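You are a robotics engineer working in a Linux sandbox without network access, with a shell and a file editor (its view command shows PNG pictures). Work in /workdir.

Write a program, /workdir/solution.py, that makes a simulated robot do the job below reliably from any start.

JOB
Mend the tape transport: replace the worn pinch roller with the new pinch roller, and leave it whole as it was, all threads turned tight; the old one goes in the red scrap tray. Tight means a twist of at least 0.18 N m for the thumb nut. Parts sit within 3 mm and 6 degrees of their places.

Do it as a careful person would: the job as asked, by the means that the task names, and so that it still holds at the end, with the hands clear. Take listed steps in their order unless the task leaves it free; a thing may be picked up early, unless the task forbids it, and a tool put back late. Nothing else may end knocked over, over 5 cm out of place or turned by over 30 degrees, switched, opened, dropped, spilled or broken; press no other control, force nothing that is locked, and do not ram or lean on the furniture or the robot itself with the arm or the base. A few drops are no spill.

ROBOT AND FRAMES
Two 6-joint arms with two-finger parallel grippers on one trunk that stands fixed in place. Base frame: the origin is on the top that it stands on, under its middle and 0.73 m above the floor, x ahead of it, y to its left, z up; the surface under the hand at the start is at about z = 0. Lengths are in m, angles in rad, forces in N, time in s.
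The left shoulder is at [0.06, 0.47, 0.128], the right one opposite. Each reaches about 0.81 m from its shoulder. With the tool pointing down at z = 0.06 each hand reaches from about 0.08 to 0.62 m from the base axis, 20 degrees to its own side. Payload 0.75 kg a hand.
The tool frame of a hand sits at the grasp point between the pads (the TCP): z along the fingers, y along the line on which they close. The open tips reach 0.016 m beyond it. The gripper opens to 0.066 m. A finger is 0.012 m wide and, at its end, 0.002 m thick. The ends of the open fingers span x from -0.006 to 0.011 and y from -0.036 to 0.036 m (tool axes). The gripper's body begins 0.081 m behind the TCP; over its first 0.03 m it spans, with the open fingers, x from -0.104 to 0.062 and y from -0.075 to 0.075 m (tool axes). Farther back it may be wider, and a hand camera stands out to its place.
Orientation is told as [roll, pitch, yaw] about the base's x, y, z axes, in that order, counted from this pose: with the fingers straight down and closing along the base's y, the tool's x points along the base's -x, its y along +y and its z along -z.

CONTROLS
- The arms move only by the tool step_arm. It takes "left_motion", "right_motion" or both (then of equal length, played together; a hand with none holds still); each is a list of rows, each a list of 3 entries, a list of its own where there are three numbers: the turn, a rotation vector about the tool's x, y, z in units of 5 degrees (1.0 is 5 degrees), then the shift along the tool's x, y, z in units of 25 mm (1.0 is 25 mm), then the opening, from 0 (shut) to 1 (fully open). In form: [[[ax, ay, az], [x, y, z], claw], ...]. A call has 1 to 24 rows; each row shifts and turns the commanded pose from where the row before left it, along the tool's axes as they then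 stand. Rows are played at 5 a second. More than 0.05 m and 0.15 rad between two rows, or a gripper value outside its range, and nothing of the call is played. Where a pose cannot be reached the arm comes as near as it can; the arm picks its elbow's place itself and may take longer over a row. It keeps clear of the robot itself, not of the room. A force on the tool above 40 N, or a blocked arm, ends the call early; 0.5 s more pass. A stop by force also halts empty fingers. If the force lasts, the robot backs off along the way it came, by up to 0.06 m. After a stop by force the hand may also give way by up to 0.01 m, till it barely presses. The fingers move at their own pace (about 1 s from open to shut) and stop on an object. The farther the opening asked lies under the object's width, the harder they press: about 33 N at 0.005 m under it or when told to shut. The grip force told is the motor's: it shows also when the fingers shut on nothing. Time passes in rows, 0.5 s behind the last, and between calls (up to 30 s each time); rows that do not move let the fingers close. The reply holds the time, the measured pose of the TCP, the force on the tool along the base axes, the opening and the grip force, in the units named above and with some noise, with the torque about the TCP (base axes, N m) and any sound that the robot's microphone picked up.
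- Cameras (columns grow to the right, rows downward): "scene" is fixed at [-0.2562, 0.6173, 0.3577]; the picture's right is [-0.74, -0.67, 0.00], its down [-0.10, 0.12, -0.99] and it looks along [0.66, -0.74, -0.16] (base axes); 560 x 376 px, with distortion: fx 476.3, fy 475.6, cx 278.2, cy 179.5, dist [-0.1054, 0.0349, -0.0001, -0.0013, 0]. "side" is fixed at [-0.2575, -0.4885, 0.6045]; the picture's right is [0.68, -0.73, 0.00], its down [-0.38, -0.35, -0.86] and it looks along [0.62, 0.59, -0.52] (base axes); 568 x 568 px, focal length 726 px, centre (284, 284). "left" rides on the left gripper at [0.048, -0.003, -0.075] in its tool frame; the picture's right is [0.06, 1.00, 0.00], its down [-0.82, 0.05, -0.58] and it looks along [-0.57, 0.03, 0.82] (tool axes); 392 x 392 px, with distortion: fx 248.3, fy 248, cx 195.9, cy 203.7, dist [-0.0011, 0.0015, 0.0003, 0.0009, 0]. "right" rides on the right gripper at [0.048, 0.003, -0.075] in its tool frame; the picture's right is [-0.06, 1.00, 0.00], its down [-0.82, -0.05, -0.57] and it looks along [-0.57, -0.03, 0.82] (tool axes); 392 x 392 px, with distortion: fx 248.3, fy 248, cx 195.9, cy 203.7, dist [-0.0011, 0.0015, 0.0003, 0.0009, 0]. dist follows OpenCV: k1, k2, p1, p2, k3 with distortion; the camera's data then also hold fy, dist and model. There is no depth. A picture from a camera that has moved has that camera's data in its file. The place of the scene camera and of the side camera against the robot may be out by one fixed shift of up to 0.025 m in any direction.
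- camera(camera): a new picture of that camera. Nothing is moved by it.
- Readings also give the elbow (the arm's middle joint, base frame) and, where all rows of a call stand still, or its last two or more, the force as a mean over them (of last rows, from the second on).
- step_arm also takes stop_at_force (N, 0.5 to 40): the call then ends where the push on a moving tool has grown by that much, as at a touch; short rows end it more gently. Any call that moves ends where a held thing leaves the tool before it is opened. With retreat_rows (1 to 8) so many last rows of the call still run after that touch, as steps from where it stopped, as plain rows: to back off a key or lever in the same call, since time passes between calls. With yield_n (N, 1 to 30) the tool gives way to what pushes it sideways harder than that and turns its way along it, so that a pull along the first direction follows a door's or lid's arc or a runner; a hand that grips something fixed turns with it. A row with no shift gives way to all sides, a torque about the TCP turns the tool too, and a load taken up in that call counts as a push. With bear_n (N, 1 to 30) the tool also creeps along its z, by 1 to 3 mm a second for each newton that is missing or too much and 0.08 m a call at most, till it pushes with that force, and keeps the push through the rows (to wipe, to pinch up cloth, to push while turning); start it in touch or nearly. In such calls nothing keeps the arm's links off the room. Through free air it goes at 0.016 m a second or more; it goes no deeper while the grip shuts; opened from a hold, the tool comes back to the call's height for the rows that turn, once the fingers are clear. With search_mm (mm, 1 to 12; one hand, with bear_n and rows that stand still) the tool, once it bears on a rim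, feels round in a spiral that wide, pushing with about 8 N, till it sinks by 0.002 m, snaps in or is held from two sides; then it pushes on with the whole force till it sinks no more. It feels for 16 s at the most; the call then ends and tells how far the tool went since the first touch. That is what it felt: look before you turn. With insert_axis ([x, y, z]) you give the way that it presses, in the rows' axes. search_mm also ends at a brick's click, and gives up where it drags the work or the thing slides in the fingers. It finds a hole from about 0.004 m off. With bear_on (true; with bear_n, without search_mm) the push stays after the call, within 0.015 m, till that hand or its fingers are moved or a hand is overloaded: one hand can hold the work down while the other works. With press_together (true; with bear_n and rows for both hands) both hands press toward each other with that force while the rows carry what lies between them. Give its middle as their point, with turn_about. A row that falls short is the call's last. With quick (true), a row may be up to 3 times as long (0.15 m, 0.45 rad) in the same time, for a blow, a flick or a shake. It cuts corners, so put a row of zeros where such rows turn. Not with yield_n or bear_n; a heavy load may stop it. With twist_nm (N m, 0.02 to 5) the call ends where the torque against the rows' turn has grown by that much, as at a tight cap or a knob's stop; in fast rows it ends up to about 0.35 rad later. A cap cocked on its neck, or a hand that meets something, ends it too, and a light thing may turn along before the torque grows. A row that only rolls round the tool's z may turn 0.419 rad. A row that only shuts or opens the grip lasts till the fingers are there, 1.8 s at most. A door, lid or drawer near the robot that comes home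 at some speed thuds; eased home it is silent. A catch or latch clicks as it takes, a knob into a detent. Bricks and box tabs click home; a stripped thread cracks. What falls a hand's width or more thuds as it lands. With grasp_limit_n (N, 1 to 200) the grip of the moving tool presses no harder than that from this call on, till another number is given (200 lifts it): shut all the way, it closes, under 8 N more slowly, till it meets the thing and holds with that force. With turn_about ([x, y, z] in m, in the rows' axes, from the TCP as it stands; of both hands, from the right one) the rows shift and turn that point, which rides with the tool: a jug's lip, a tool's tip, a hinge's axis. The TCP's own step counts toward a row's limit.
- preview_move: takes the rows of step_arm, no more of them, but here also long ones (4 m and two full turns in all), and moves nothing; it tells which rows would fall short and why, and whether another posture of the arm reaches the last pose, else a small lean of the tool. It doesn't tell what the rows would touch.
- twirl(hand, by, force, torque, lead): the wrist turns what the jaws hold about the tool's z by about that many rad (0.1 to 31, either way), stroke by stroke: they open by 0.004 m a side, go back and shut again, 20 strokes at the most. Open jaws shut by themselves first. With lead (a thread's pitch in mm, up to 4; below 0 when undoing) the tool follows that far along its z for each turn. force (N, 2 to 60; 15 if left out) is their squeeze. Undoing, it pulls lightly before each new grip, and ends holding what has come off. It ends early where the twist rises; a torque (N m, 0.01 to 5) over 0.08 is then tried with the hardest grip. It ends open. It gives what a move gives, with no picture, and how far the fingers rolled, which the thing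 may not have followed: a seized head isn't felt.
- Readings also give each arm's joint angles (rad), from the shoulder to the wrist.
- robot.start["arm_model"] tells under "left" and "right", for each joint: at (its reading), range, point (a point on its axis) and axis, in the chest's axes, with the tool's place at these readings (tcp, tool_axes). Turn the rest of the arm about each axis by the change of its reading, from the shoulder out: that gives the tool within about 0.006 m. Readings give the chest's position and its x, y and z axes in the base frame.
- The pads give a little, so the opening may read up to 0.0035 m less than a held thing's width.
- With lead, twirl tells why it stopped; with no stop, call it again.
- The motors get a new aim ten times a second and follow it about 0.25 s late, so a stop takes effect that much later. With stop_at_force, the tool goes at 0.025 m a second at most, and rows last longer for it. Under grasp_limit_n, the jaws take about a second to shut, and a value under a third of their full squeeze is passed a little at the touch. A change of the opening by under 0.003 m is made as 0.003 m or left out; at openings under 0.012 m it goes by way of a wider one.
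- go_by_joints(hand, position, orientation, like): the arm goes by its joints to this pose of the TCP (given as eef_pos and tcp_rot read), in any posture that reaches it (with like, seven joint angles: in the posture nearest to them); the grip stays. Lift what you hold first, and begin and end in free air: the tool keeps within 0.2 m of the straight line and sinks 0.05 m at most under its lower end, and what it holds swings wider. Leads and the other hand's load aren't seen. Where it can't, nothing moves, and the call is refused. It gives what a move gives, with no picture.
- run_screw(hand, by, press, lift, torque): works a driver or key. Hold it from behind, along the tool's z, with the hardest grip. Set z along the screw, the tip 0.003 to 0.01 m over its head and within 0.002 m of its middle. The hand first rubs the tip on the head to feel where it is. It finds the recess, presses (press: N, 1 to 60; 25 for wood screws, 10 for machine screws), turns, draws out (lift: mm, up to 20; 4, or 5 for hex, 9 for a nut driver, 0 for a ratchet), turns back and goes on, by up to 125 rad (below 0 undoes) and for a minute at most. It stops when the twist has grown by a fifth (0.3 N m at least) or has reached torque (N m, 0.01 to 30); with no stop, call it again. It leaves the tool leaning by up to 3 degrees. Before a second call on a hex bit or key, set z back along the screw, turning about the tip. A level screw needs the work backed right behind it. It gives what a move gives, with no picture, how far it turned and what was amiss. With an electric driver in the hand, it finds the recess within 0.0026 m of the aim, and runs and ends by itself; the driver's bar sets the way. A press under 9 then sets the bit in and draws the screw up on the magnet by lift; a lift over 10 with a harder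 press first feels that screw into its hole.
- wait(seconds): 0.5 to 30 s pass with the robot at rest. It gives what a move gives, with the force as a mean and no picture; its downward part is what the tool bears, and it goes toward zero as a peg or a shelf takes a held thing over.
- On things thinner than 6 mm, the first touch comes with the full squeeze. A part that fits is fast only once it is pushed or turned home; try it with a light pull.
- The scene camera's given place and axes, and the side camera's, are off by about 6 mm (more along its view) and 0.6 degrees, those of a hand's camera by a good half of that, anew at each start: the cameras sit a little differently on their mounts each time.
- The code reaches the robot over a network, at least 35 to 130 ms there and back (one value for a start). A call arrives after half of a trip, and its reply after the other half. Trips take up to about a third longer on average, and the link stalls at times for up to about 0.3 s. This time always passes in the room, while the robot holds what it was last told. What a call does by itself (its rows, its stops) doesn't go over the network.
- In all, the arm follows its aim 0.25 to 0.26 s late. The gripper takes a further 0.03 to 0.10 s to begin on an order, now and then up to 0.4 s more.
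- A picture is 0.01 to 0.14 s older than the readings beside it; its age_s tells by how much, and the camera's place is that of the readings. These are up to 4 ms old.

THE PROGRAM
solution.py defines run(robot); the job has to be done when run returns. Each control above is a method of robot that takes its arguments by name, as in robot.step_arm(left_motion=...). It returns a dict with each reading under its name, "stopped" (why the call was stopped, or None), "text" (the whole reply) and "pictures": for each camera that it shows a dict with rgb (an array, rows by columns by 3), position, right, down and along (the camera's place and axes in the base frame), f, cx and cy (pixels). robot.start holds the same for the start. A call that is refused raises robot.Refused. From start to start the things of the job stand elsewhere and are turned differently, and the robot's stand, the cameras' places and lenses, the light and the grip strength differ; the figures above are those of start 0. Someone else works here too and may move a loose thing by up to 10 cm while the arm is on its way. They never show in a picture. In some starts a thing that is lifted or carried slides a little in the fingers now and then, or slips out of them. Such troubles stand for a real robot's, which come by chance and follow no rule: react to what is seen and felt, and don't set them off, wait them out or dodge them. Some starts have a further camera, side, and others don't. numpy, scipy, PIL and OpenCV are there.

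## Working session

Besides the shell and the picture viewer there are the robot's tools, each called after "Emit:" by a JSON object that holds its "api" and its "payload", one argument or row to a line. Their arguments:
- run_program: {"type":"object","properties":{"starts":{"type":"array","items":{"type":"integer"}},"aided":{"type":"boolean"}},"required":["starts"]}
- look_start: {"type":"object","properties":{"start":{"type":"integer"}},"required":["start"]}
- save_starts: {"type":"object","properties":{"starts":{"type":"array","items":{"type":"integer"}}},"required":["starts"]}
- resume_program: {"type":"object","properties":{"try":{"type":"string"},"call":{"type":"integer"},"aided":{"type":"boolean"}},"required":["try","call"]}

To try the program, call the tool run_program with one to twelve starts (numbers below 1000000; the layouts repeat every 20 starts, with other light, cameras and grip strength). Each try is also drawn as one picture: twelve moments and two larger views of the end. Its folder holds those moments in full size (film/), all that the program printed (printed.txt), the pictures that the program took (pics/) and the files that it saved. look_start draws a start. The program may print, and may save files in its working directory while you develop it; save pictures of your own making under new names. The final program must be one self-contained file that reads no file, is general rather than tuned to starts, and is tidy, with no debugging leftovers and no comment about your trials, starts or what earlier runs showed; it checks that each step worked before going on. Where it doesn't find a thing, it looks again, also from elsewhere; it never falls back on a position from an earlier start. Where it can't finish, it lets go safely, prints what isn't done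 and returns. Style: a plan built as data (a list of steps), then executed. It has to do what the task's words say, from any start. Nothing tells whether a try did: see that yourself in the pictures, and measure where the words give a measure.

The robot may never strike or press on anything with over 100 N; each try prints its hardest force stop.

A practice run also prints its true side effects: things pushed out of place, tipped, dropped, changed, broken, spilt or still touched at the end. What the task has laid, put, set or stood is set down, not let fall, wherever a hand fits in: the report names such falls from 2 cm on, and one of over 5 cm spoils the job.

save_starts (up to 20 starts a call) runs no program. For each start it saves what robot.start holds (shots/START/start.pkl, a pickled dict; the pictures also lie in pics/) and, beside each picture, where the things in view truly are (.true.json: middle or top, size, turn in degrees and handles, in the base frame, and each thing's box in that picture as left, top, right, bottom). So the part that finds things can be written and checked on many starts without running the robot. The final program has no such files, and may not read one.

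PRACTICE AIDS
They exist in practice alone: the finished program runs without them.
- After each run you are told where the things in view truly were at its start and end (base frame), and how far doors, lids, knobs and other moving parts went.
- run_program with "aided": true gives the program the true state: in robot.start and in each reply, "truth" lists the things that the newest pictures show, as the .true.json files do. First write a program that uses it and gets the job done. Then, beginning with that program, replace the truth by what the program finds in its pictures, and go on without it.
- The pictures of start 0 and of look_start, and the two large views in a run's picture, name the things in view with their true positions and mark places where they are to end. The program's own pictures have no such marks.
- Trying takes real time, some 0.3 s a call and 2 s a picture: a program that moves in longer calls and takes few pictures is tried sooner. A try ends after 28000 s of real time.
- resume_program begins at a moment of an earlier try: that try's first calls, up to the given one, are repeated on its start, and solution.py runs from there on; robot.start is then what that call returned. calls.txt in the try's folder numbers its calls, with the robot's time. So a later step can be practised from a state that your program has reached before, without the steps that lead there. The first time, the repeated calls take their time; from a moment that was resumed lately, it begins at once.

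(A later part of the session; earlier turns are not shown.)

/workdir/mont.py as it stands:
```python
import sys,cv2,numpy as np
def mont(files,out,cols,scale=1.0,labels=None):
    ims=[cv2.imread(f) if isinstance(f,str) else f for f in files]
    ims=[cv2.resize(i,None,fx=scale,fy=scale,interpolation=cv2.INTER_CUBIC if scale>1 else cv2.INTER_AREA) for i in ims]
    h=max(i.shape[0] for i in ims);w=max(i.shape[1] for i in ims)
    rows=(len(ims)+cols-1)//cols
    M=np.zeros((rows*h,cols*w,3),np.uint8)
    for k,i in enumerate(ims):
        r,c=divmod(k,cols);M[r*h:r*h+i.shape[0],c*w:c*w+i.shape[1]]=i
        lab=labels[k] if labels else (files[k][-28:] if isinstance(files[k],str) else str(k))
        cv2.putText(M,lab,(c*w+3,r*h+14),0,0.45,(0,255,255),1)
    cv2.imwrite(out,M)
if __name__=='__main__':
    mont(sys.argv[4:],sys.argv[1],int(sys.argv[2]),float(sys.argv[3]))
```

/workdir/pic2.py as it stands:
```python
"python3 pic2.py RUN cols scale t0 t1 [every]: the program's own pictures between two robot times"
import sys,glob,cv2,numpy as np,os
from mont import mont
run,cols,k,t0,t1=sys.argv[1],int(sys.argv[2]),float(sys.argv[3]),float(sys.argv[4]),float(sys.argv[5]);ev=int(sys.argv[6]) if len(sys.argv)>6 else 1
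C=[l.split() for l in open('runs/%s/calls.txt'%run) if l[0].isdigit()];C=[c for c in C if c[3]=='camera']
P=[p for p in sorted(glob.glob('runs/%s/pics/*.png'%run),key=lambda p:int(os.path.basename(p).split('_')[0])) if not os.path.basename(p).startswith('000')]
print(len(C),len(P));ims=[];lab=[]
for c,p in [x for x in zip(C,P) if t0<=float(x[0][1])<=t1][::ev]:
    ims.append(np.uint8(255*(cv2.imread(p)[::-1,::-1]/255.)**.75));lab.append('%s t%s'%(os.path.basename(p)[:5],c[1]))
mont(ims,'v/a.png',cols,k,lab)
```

```bash
cd /workdir && python3 pic2.py 023_start124 3 1.3 586 609
```

```text
181 181
```

View /workdir/v/a.png

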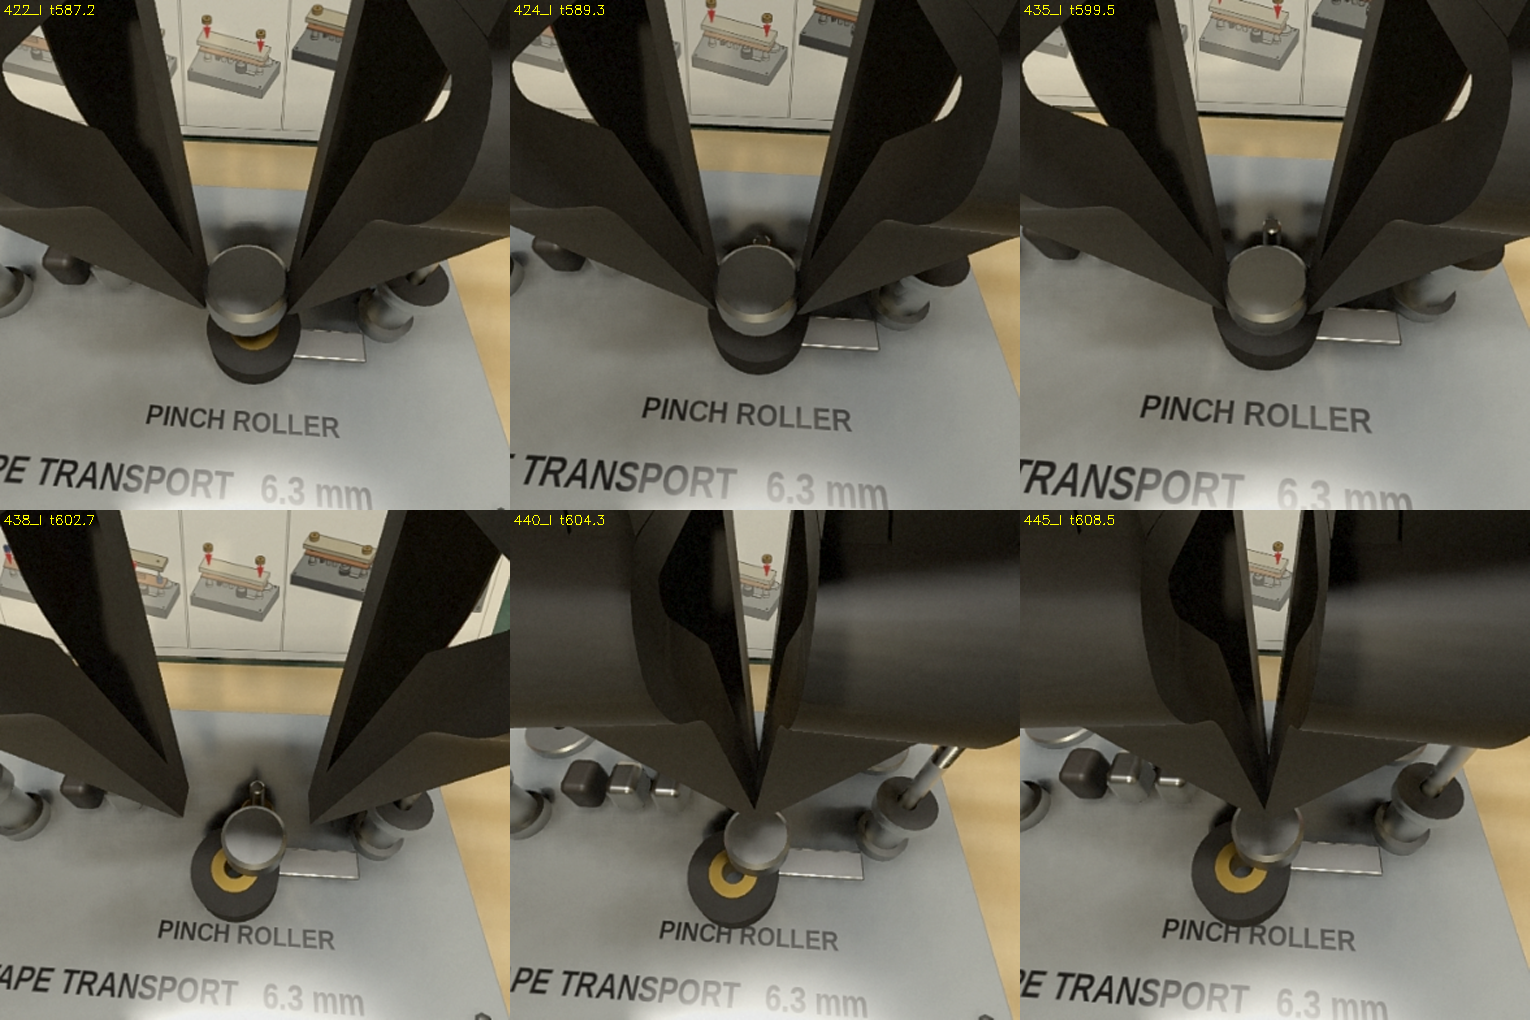

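```bash
cd /workdir && cat harness.py stub022.py; cat runs/023_start124/pics/435_left.json | head -c 900; ls runs | tr '\n' ' '; ls shots | tr '\n' ' '
```

```text
"""development wrapper round job.py: logs calls, fits and truth; pickles the state at each step"""
import sys,os,pickle,shutil,time,traceback,copy,glob
sys.path.insert(0,'/workdir')
import numpy as np, job
from job import *
np.set_printoptions(precision=1,suppress=True,linewidth=220)
TRUE={'cover':'head cover','shield':'head shield','cap':'roller cap','worn roller':'worn pinch roller','new roller':'new pinch roller','left nut':'thumb nut','right nut':'thumb nut','left spacer':'cover spacer','right spacer':'cover spacer','scrap tray':'red scrap tray','tape transport':'tape transport'}
class Log:
    def __init__(s,robot,first=0,out='log.txt'):
        s.robot=robot;s.start=robot.start;s.Refused=robot.Refused;s.out=open(out,'w');s.f=open('log_00.pkl','wb') if out=='log.txt' else None;s.k=0
        s.n=first;s.t=robot.start.get('t',0);s.T=robot.start.get('truth',[]);s.dump('start',{},robot.start);s.depth=0;s.last=robot.start
    def dump(s,*e):
        if s.f:
            pickle.dump(e,s.f);s.f.flush()
            if s.f.tell()>30e6: s.k+=1;s.f=open('log_%02d.pkl'%s.k,'wb')
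    def __getattr__(s,n):
        if n.startswith('__'): raise AttributeError(n)
        def f(**k):
            r=getattr(s.robot,n)(**k);s.n+=1;s.t=r.get('t',s.t);s.T=r.get('truth',s.T);s.dump(n,k,r)
            if n!='camera': s.last=r
            odd=[l for l in r.get('text','').split('\n') if 'heard' in l or 'stopped' in l or 'short' in l]
            if odd: s.say('!!',*odd)
            return r
        return f
    def say(s,*a): print('c%d t%.0f %s'%(s.n,s.t,' '*s.depth),*a,file=s.out,flush=True)
    def truth(s,body):
        c=[t for t in s.T if t['name']==TRUE.get(body.name) and 'centre' in t]
        if not c: return '-'
        t=min(c,key=lambda t:norm(np.array(t['centre'])-body.frame[:3,3]))
        return '(%d %d foot %d yaw %d tilt %d)'%(*np.round(np.array(t['centre'][:2])*1e3),round(t['foot_top_z'][0]*1e3),t['yaw'],t['tilt'])
AFTER={};L=None;J=None;STEP=-1;VIEWS=[]
def short(x):
    if isinstance(x,(Body,)): return x.name
    if isinstance(x,Arm): return x.side[0].upper()
    if isinstance(x,(float,np.floating)): return '%.4g'%x
    if isinstance(x,(str,int,bool,np.bool_)) or x is None: return str(x)
    return '.'
def trace(cls,name,after=None,enter=True):
    old=getattr(cls,name)
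    def f(self,*a,**k):
        if enter: L.say(name,*map(short,a))
        L.depth+=1
        try: r=old(self,*a,**k)
        except Trouble as e:
            if not getattr(e,'told',0): L.say('TROUBLE',e);e.told=1
            raise
        finally: L.depth-=1
        if after: after(self,r,*a,**k)
        return r
    f.__name__=name;setattr(cls,name,f)
def mm(f): return f[:3,3]*1e3
def install():
    for n in 'surround close_on take set_down let_go park bring fetch enter press spot seek recover lift inspect comes_off run_down firm_up write_off look_closely confirm dip'.split():
        if hasattr(Job,n): trace(Job,n)
    def scene(self,fit,view,arm,tries,*a): self._fit=fit;self._tries=tries
    trace(World,'fit_scene',scene,False)
    def look(self,view,arm):
        f=self._fit;del self._fit;rel=inv(self.board.frame)@self.deck.frame
        L.say('look',arm.side[0],'sup %.2f b%d d%d/%d'%(f.support,f.hits[f.owners==1].sum(),f.hits[f.owners==2].sum(),(f.owners==2).sum()),'WIDE'*(self._tries>1),'PUZZLING'*bool(view.puzzling),'tool',mm(inv(self.deck.frame)@arm.frame),'w%.2f'%arm.wrist,'deck',mm(rel)[:2],'%.1f'%np.degrees(yaw_of(rel)),L.truth(self.deck))
    trace(World,'look',look,False)
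    def loc(self,fit,body,*a,**k): L.fit=fit
    trace(View,'locate',loc,False)
    def held(self,r,view,arm,part):
        L.say('held',part.name,r,'sup %.2f/%d'%(L.fit.support,len(L.fit.hits)),'local',mm(part.local),'tilt %.1f'%np.degrees(np.arccos(np.clip(-part.local[2,2],-1,1))),'at',mm(inv(self.deck.frame)@part.frame),'%.1f'%np.degrees(tilt_of(inv(self.deck.frame)@part.frame)),'open %.1f'%(arm.opening*1e3),L.truth(part))
    trace(World,'refit_held',held,False)
    def where(thing): return mm(thing.frame),'up %.2f'%thing.frame[2,2],getattr(thing.carrier,'name','-')[:5],L.truth(thing)
    def pl(self,r,view,thing,fits,*a): L.say('plausible',thing.name,len(r),[(round(float(f.support),2),int(f.hits.sum())) for f in sorted(fits,key=lambda f:-f.merit)[:3]])
    trace(World,'plausible',pl,False)
    trace(World,'refit',lambda self,r,view,thing:L.say('refit',thing.name,r,'sup %.2f/%d'%(L.fit.support,len(L.fit.hits)),*where(thing)),False)
    trace(World,'find',lambda self,r,view,thing,*a:L.say('find',thing.name,r,*(where(thing) if r else ())),False)
    trace(World,'agree',lambda self,r,views,thing:L.say('agree',thing.name,r,*where(thing)),False)
    trace(World,'gap_to_seat',lambda self,r,view,part:L.say('gap',part.name,r if r is None else round(r*1e3,1),'sup %.2f/%d'%(L.fit.support,len(L.fit.hits)),L.truth(part)),False)
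    trace(Job,'turn_nut',lambda self,r,arm,nut,*a,**k:L.say('turned',r,'out %.3f'%nut.turns_out,'w %.3f'%arm.wrist,'tz',arm.torque,'open %.1f'%(arm.opening*1e3)),False)
    trace(Job,'twist_nut',lambda self,r,arm,nut,a:L.say('twist %.3f'%a,'out %.3f'%nut.turns_out,'w %.3f'%arm.wrist,'strain Nm %.2f'%(arm.strain[5]*10.4),'tz',arm.torque,'net %.2f'%r,'open %.1f'%(arm.opening*1e3)),False)
    def played(arm,r,track,touching=False,**k):
        if touching: L.say('touch',r,'tool',mm(inv(J.deck.frame)@arm.frame),'F',*L.last[arm.side+'_contact_force'],'open %.1f'%(arm.opening*1e3),*['%s=%s'%e for e in k.items()])
    trace(Arm,'play',played,False)
def save(i):
    for a in J.arms.values(): a.robot=None
    pickle.dump((L.n,J),open('state_%02d.pkl'%i,'wb'))
    for a in J.arms.values(): a.robot=L
def upgrade(J):
    for n,p in make_parts().items():
        q=J.parts[n]
        for k,v in vars(p).items():
            if k in('shapes','tint','entries','width','tips','span','face','centre') or not hasattr(q,k): setattr(q,k,v)
    for k,v in vars(World(J.arms)).items():
        if not hasattr(J.world,k): setattr(J.world,k,v)
def main(robot,state=None,first=0,last=99,experiment=None,call=0):
    global L,J,STEP
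    shutil.copy(job.__file__,'job_used.py');L=Log(robot,call);install()
    try:
        if state is None: J=Job(L)
        else:
            L.n,J=pickle.load(open('/workdir/runs/%s/state_%02d.pkl'%(state,first),'rb'))
            for a in J.arms.values(): a.robot=L
            upgrade(J)
        if experiment: experiment(J,L)
        for i,step in list(enumerate(PLAN))[first:last]:
            STEP=i;save(i);L.say('=== STEP',i,step[0].__name__,*step[1:])
            if not J.attempt(*step): print('FAILED at',i);J.attempt(Job.give_up);return
            if i in AFTER and AFTER[i]()=='stop': print('experiment over');return
        save(last if last<99 else len(PLAN));print('DONE')
    except Exception:
        L.say(traceback.format_exc());print(traceback.format_exc()[-400:])
import numpy as np
def run(robot):
    def show(tag,r,T):
        d=[t for t in T if t['name']=='tape transport'];n=[t for t in T if t['name']=='thumb nut' and t['centre'][1]<0.04]
        print(tag,'pos',r['right_eef_pos'],'rot',r['right_tcp_rot'],'F',r['right_contact_force'],'w',r['right_gripper_width'],'g',r['right_grip_force'],
              'deck',[(t['centre'],t['foot_top_z'],t['tilt']) for t in d],'nut',[(t['centre'],t['foot_top_z'],t['tilt']) for t in n],r.get('stopped'))
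    r=robot.start
    robot.camera(camera='scene');T=robot.camera(camera='right')['truth'];show('at610',r,T)
    claw=(0.0269-0.007)/0.066
    for k in range(8):
        r=robot.step_arm(right_motion=[[[0,0,0],[0,0,-0.003/0.025],claw],[[0,0,0],[0,0,0],claw]])
        T=robot.camera(camera='right')['truth'];show('up%d'%k,r,T)
        if r.get('stopped'): break
{"position": [0.2818, 0.0643, 0.1615], "right": [-0.0331, 0.9993, 0.0141], "down": [0.8364, 0.0199, 0.5479], "along": [0.5472, 0.03, -0.8365], "f": 248.3, "cx": 195.9, "cy": 203.7, "fy": 248.0, "dist": [-0.0011, 0.0015, 0.0003, 0.0009, 0], "model": "radial", "age_s": 0.026}002_start0 003_start0 003_start1 004_start0 004_start1 005_start0 005_start2 005_start5 005_start8 006_start0 006_start2 006_start3 006_start5 006_start6 006_start8 007_start0 008_start0 009_start0 010_start0 011_start0 012_start0 013_start0 013_start11 013_start13 013_start16 013_start18 013_start2 013_start3 013_start5 013_start7 013_start8 014_start10 014_start11 014_start12 014_start13 014_start14 014_start15 014_start16 014_start19 014_start4 014_start5 014_start7 014_start9 015_start20 015_start21 015_start22 015_start23 015_start26 015_start28 015_start29 015_start31 015_start33 015_start36 015_start37 015_start38 016_start40 016_start42 016_start45 016_start48 017_start61 017_start62 017_start63 017_start64 017_start65 017_start67 017_start71 017_start73 017_start76 017_start77 017_start78 017_start79 018_start0 018_start3 019_start100 019_start101 019_start102 019_start103 019_start104 019_start105 019_start106 019_start107 019_start108 019_start109 019_start110 019_start111 020_start0 020_start1 020_start10 020_start12 020_start15 020_start3 020_start4 020_start5 020_start6 020_start9 021_start112 021_start113 021_start114 021_start115 021_start116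 021_start117 021_start118 021_start119 021_start120 021_start121 021_start122 021_start123 022_start118 023_start124 023_start125 023_start126 023_start127 023_start128 023_start129 023_start130 023_start131 023_start136 023_start138 023_start139 023_start142 0 1 10 11 12 13 14 15 16 17 18 19 2 3 4 5 6 7 8 9 
```

```bash
cd /workdir && cat src/b_vision.py; cat replay.py t_gap.py
```

```text
# ---------------------------------------------------------------- pictures

TIP = 0.0164
STILL = spread(1e-6, 1e-6)


class Fingers(Body):
    """The edges near both fingertips, each with the dark finger on its left."""

    def __init__(self, opening):
        super().__init__("fingers", [Disc(0, 0, 0, 0, 0)])
        lines = []
        for side in (-1, 1):
            y = side * opening / 2
            for start, way, steps, sense in (
                    ((0.0086, y, TIP), (-1, 0, 0), np.linspace(0.002, 0.0075, 8), 1),
                    ((-0.00086, y, TIP), (-0.2255, side * 0.03, -1), np.linspace(0.002, 0.016, 10), 1),
                    ((0.0086, y + side * 0.0033, TIP), (0.253, side * 0.251, -1), np.linspace(0.002, 0.012, 10), -1)):
                lines.append(np.c_[start + np.outer(steps, way), np.tile(way, (len(steps), 1)) * -side * sense])
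        self.lines = np.vstack(lines)

    def edges(self, eye, frame):
        return self.lines


class Fit:
    """Poses fitted to a picture: the camera's first, then one for each group of bodies."""

    def __init__(self, frames, covariance, surprise, pixels, hits, owners):
        self.frames, self.covariance = frames, covariance
        self.pixels, self.hits, self.owners = pixels, hits, owners
        self.support = hits.sum() / max(len(hits), 1)
        self.merit = 2 * hits.sum() - len(hits) - surprise

    def shows(self, support):
        """Whether this share of the edges is there, and enough of them are in view."""
        return self.support > support and self.hits.sum() >= 38 * support


class View:
    """One picture of a hand camera, whose pose in the base frame is `camera`."""

    def __init__(self, picture):
        self.rgb = picture["rgb"]
        self.image = cv2.GaussianBlur(self.rgb.astype(np.float32), (0, 0), 0.7)
        self.focal = np.array([picture["f"], picture.get("fy", picture["f"])])
        self.centre = np.array([picture["cx"], picture["cy"]])
        self.dist = np.array(picture.get("dist", np.zeros(5)), float)
        axes = np.array([picture["right"], picture["down"], picture["along"]]).T
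        self.camera = pose(picture["position"], turn(turn_vector(axes)))
        self.free = np.ones(self.rgb.shape[:2], bool)

    def project(self, points, camera=None):
        seen = carry(inv(self.camera if camera is None else camera), points)
        x, y = (seen[..., i] / np.maximum(seen[..., 2], 1e-3) for i in (0, 1))
        k1, k2, p1, p2, k3 = self.dist
        r2 = np.minimum(x * x + y * y, 4)
        gain = 1 + r2 * (k1 + r2 * (k2 + r2 * k3))
        pixels = np.stack([x * gain + 2 * p1 * x * y + p2 * (r2 + 2 * x * x),
                           y * gain + 2 * p2 * x * y + p1 * (r2 + 2 * y * y)], -1)
        return np.clip(self.centre + self.focal * pixels, -3000, 3000)

    def shows(self, pixels):
        height, width = self.free.shape
        u, v = pixels[..., 0], pixels[..., 1]
        inside = (u > 2) & (v > 2) & (u < width - 3) & (v < height - 3)
        return inside & self.free[np.where(inside, v, 0).astype(int), np.where(inside, u, 0).astype(int)]

    def sample(self, pixels):
        pixels = np.asarray(pixels, np.float32)
        return cv2.remap(self.image, pixels[..., 0], pixels[..., 1], cv2.INTER_LINEAR,
                         borderMode=cv2.BORDER_REPLICATE)

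    def hide_fingers(self, mount, opening):
        covered = np.zeros(self.free.shape, np.uint8)
        finger = [(0.0095, 0, TIP), (-0.001, 0, TIP), (0.009, 0.002, TIP), (-0.001, 0.002, TIP),
                  (-0.021, 0.001, -0.06), (-0.021, 0.022, -0.06), (0.023, 0.002, -0.04), (0.023, 0.017, -0.04)]
        knuckle = [(x, y, z) for x, z in ((0.02, -0.034), (0.033, -0.044), (0.03, -0.052), (0.0, -0.06))
                   for y in (0.002, 0.03)] + [(-0.015, 0.05, -0.068)]
        for side in (-1, 1):
            for corners in (finger, knuckle):
                outline = self.project((np.array(corners) + (0, opening / 2, 0)) * (1, side, 1), mount)
                cv2.fillConvexPoly(covered, cv2.convexHull(outline.astype(np.int32)), 1)
        self.free = cv2.dilate(covered, np.ones((7, 7))) == 0

    def crossings(self, pixels, normals, reach, dark_to_light=False):
        """Offsets and strengths of the colour steps along each normal."""
        offsets = np.arange(-reach - 1.5, reach + 1.6, 0.5)
        along = normals[:, ::-1] * (-1, 1)
        line = pixels[:, None] + offsets[:, None] * normals[:, None]
        profile = sum(self.sample(line + t * along[:, None]) for t in (-1.5, 0, 1.5)) / 3
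        change = profile[:, 4:] - profile[:, :-4]
        grey = change.mean(2)
        if dark_to_light:
            size = np.maximum(grey, 0)
        else:
            size = np.sqrt(grey ** 2 + 1.5 * ((change - grey[..., None]) ** 2).sum(2))
        before, here, after = size[:, :-2], size[:, 1:-1], size[:, 2:]
        strength = here / (2 * np.sqrt(profile[:, 3:-3].mean(2) + 6))
        strength *= (here >= before) & (here > after) & (strength > 0.3)
        fine = np.clip(0.25 * (before - after) / np.minimum(before - 2 * here + after, -1e-6), -0.5, 0.5)
        return offsets[3:-3] + fine, np.minimum(strength, 1.5)

    def outline(self, groups, others, frames):
        """The edges that the picture should show, and the number of the group that each belongs to."""
        eye = frames[0][:3, 3]
        placed = [(owner, body, frames[owner] @ inv(group[0].frame) @ body.frame)
                  for owner, group in enumerate(groups, 1) for body in group]
        edges = [body.edges(eye, frame) for _, body, frame in placed]
        owners = np.repeat([owner for owner, _, _ in placed], [len(found) for found in edges])
        edges = np.vstack(edges)
        seen = self.shows(self.project(edges[:, :3], frames[0]))
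        for _, body, frame in placed + [(0, body, body.frame) for body in others]:
            seen[seen] = ~body.hides(eye, edges[seen, :3], frame)
        return edges[seen], owners[seen]

    def align(self, groups, others, covariance, reaches, start=0.0, **options):
        """Shifts the camera and each group of bodies until their edges lie on the picture's."""
        def shifted():
            return [nudged(frame, change) for frame, change in zip(guess, drift.reshape(-1, 6))]

        guess = [self.camera] + [group[0].frame for group in groups]
        prior, drift = inv(covariance), np.zeros(len(covariance)) + start
        for reach in reaches:
            frames = shifted()
            edges, owners = self.outline(groups, others, frames)
            if len(edges) < 8:
                return Fit(guess, covariance, 0, np.zeros((0, 2)), np.zeros(0, bool), np.zeros(0, int))
            points = edges[:, :3]
            pixels = self.project(points, frames[0])
            along = self.project(points + 1e-5 * edges[:, 3:], frames[0]) - pixels
            normals = along[:, ::-1] * (1, -1) / (norm(along, axis=1, keepdims=True) + 1e-12)
            offsets, strength = self.crossings(pixels, normals, reach, **options)
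            pull = np.stack([((self.project(points + 1e-5 * e, frames[0]) - pixels) * normals).sum(1) / 1e-5
                             for e in np.eye(3)], 1)
            signs = [-1] + [(owners == i)[:, None] for i in range(1, len(frames))]
            slope = np.hstack([sign * np.c_[pull, np.cross(points - frame[:3, 3], pull)]
                               for sign, frame in zip(signs, frames)])
            change = np.zeros(len(drift))
            for scale in np.geomspace(0.6 * reach, max(0.7, reach / 6), 6):
                weights = strength * np.exp(-0.5 * ((offsets - (slope @ change)[:, None]) / scale) ** 2)
                total = weights.sum(1)
                aim = (weights * offsets).sum(1) / (total + 1e-9)
                trust = total / (total + 0.15) / max(scale, 1.2) ** 2
                information = slope.T @ (trust[:, None] * slope) + prior
                change = np.linalg.solve(information, slope.T @ (trust * aim) - prior @ drift)
            drift = drift + change
        return Fit(shifted(), inv(information), drift @ prior @ drift,
                   pixels + normals * (slope @ change)[:, None], total > 0.2, owners)

    def search(self, groups, others, covariance, tries, reaches=(12, 7, 4, 3), **options):
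        """The best of several fits that begin at poses scattered about the guess."""
        scatter = np.random.default_rng(0).multivariate_normal(np.zeros(len(covariance)), covariance, tries)
        fits = [self.align(groups, others, covariance, (4, 3), **options)]
        fits += [self.align(groups, others, covariance, reaches, start * (i > 0), **options)
                 for i, start in enumerate(scatter)]
        return max(fits, key=lambda fit: fit.merit)

    def locate(self, body, others, doubt, tries=1, reaches=(7, 4, 3)):
        """Fits one body while the camera stays."""
        return self.search([[body]], others, block_diag(STILL, doubt), tries, reaches)

    def edge_map(self, pixels, blur):
        """The edges on a grid of pixels, as complex numbers at twice their normals' angles."""
        image = self.sample(pixels)
        change = np.gradient(image, axis=0) + 1j * np.gradient(image, axis=1)
        grey = change.mean(2)
        field = grey ** 2 + 1.5 * ((change - grey[..., None]) ** 2).sum(2)
        strength = np.clip(np.sqrt(np.abs(field) / (image.mean(2) + 6)) - 0.15, 0, 0.6)
        field *= strength * self.shows(pixels) / (np.abs(field) + 1e-9)
        return cv2.GaussianBlur(field.real, (0, 0), blur) + 1j * cv2.GaussianBlur(field.imag, (0, 0), blur)

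    def sweep(self, faces, centre, span, yaws, cell, blur):
        """Places (x, y, yaw) near the centre where the top faces, as (shape, height), match; best first."""
        axis = np.arange(-span, span, cell)
        grid = np.stack(np.meshgrid(centre[0] + axis, centre[1] + axis, indexing="ij"), -1)
        scores = np.zeros((len(yaws), len(axis), len(axis)))
        for shape, height in faces:
            field = self.edge_map(self.project(np.dstack([grid, np.full(grid.shape[:2], height)])), blur)
            rim = shape.edges(np.r_[shape.middle, 1.0])
            half = int(norm(rim[:, :2], axis=1).max() / cell) + 2
            for score, yaw in zip(scores, yaws):
                spots, ways = (np.exp(1j * yaw) * (rim[:, i] + 1j * rim[:, i + 1]) for i in (0, 3))
                stencil = np.zeros((2 * half + 1, 2 * half + 1), complex)
                cells = [half - np.round(part / cell).astype(int) for part in (spots.real, spots.imag)]
                np.add.at(stencil, tuple(cells), -np.conj(ways) ** 2)
                score += fftconvolve(field, stencil, "same").real
        peaks = np.argwhere((scores == maximum_filter(scores, (3, 9, 9))) & (scores > 0.25 * scores.max()))
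        peaks = peaks[np.argsort(-scores[tuple(peaks.T)])]
        return [(*grid[i, j], yaws[k]) for k, i, j in peaks[:40]]

    def scan(self, body, frames, span):
        """Shifts each pose on the level, within the span, to where the body's outline matches. Best first."""
        eye, size = self.camera[:3, 3], self.free.shape[::-1]
        field = self.edge_map(np.dstack(np.indices(size)), 1.2)
        axis = np.arange(-span, span, 0.002)
        shifts = np.stack(np.meshgrid(axis, axis, 0.0), -1).reshape(-1, 3)
        found = []
        for frame in frames:
            edges = body.edges(eye, frame)
            edges = edges[~body.hides(eye, edges[:, :3], frame)]
            points = edges[:, :3]
            ways = (self.project(points + 1e-5 * edges[:, 3:]) - self.project(points)) @ (1, 1j)
            u, v = np.clip(self.project(points + shifts[:, None]).round(), 0, np.subtract(size, 1)).astype(int).T
            scores = (-np.exp(-2j * np.angle(ways)) @ field[u, v]).real / np.sqrt(len(points))
            found.append((scores.max(), nudged(frame, np.r_[shifts[scores.argmax()], 0, 0, 0])))
        return [frame for score, frame in sorted(found, key=lambda pair: -pair[0]) if score > 0]

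    def colour(self, points, others):
        """Median colour of those points that can be seen, or None."""
        pixels = self.project(points)
        seen = self.shows(pixels)
        for body in others:
            seen &= ~body.hides(self.camera[:3, 3], points, body.frame)
        return np.median(self.sample(pixels[seen][None])[0], 0) if seen.sum() > 5 else None


"""feeds a logged run through the code that made it. from replay import *; go(run, state, first, last, call)"""
import sys,os,pickle,importlib.util,numpy as np
def entries(run):
    import glob;out=[]
    for n in sorted(glob.glob('/workdir/runs/%s/log*.pkl'%run)):
        f=open(n,'rb')
        while True:
            try: out.append(pickle.load(f))
            except EOFError: break
    return out
def use(run):
    spec=importlib.util.spec_from_file_location('job','/workdir/runs/%s/job_used.py'%run);m=importlib.util.module_from_spec(spec);sys.modules['job']=m;spec.loader.exec_module(m);return m
class End(BaseException): pass
class Replay:
    class Refused(Exception): pass
    def __init__(s,run): s.E=entries(run);s.start=s.E[0][2];s.i=0
    def __getattr__(s,n):
        if n.startswith('__'): raise AttributeError(n)
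        def f(**k):
            s.i+=1
            if s.i>=len(s.E): raise End()
            assert s.E[s.i][0]==n,(s.i,n,s.E[s.i][0]);s.args=k;return s.E[s.i][2]
        return f
def go(run,*a,**k):
    import harness;os.makedirs('/tmp/rp',exist_ok=True);os.chdir('/tmp/rp')
    try: harness.main(Replay(run),*a,**k)
    except End: pass
    os.chdir('/workdir')
"""replays the nut steps of an aided run; compares the nut's seen height with the truth"""
import sys,pickle,os,numpy as np
from replay import *
run=sys.argv[1];job=use(run)
import harness
raw_gap=job.World.gap_to_seat;old=job.World.look
def look(self,arm):
    view=old(self,arm);i=harness.STEP
    if 21<=i<=24:
        nut=self.parts[job.PLAN[i][1]];seat=self.deck.frame@nut.seat
        T=[t for t in harness.L.T if t['name']=='thumb nut' and job.norm(np.array(t['centre'][:2])-seat[:2,3])<.015]
        z=(job.inv(seat)@arm.frame)[2,3]
        if T and T[0]['foot_top_z'][0]<.1185 and z<.035:
            keep=nut.carrier,nut.local;g=raw_gap(self,view,nut);nut.carrier,nut.local=keep
            print('GAP',run[-2:],nut.name[0],'shut' if arm.opening<.03 else 'open','%.1f'%((np.mean(T[0]['foot_top_z'])-.1182)*1e3),'%.2f'%nut.turns_out,'none' if g is None else '%.1f'%(g*1e3),flush=True)
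    return view
job.World.look=look
os.makedirs('/tmp/rp'+run,exist_ok=True);os.chdir('/tmp/rp'+run)
R=Replay(run);R.i=pickle.load(open('/workdir/runs/%s/state_21.pkl'%run,'rb'))[0]
try: harness.main(R,run,21)
except End: pass
```

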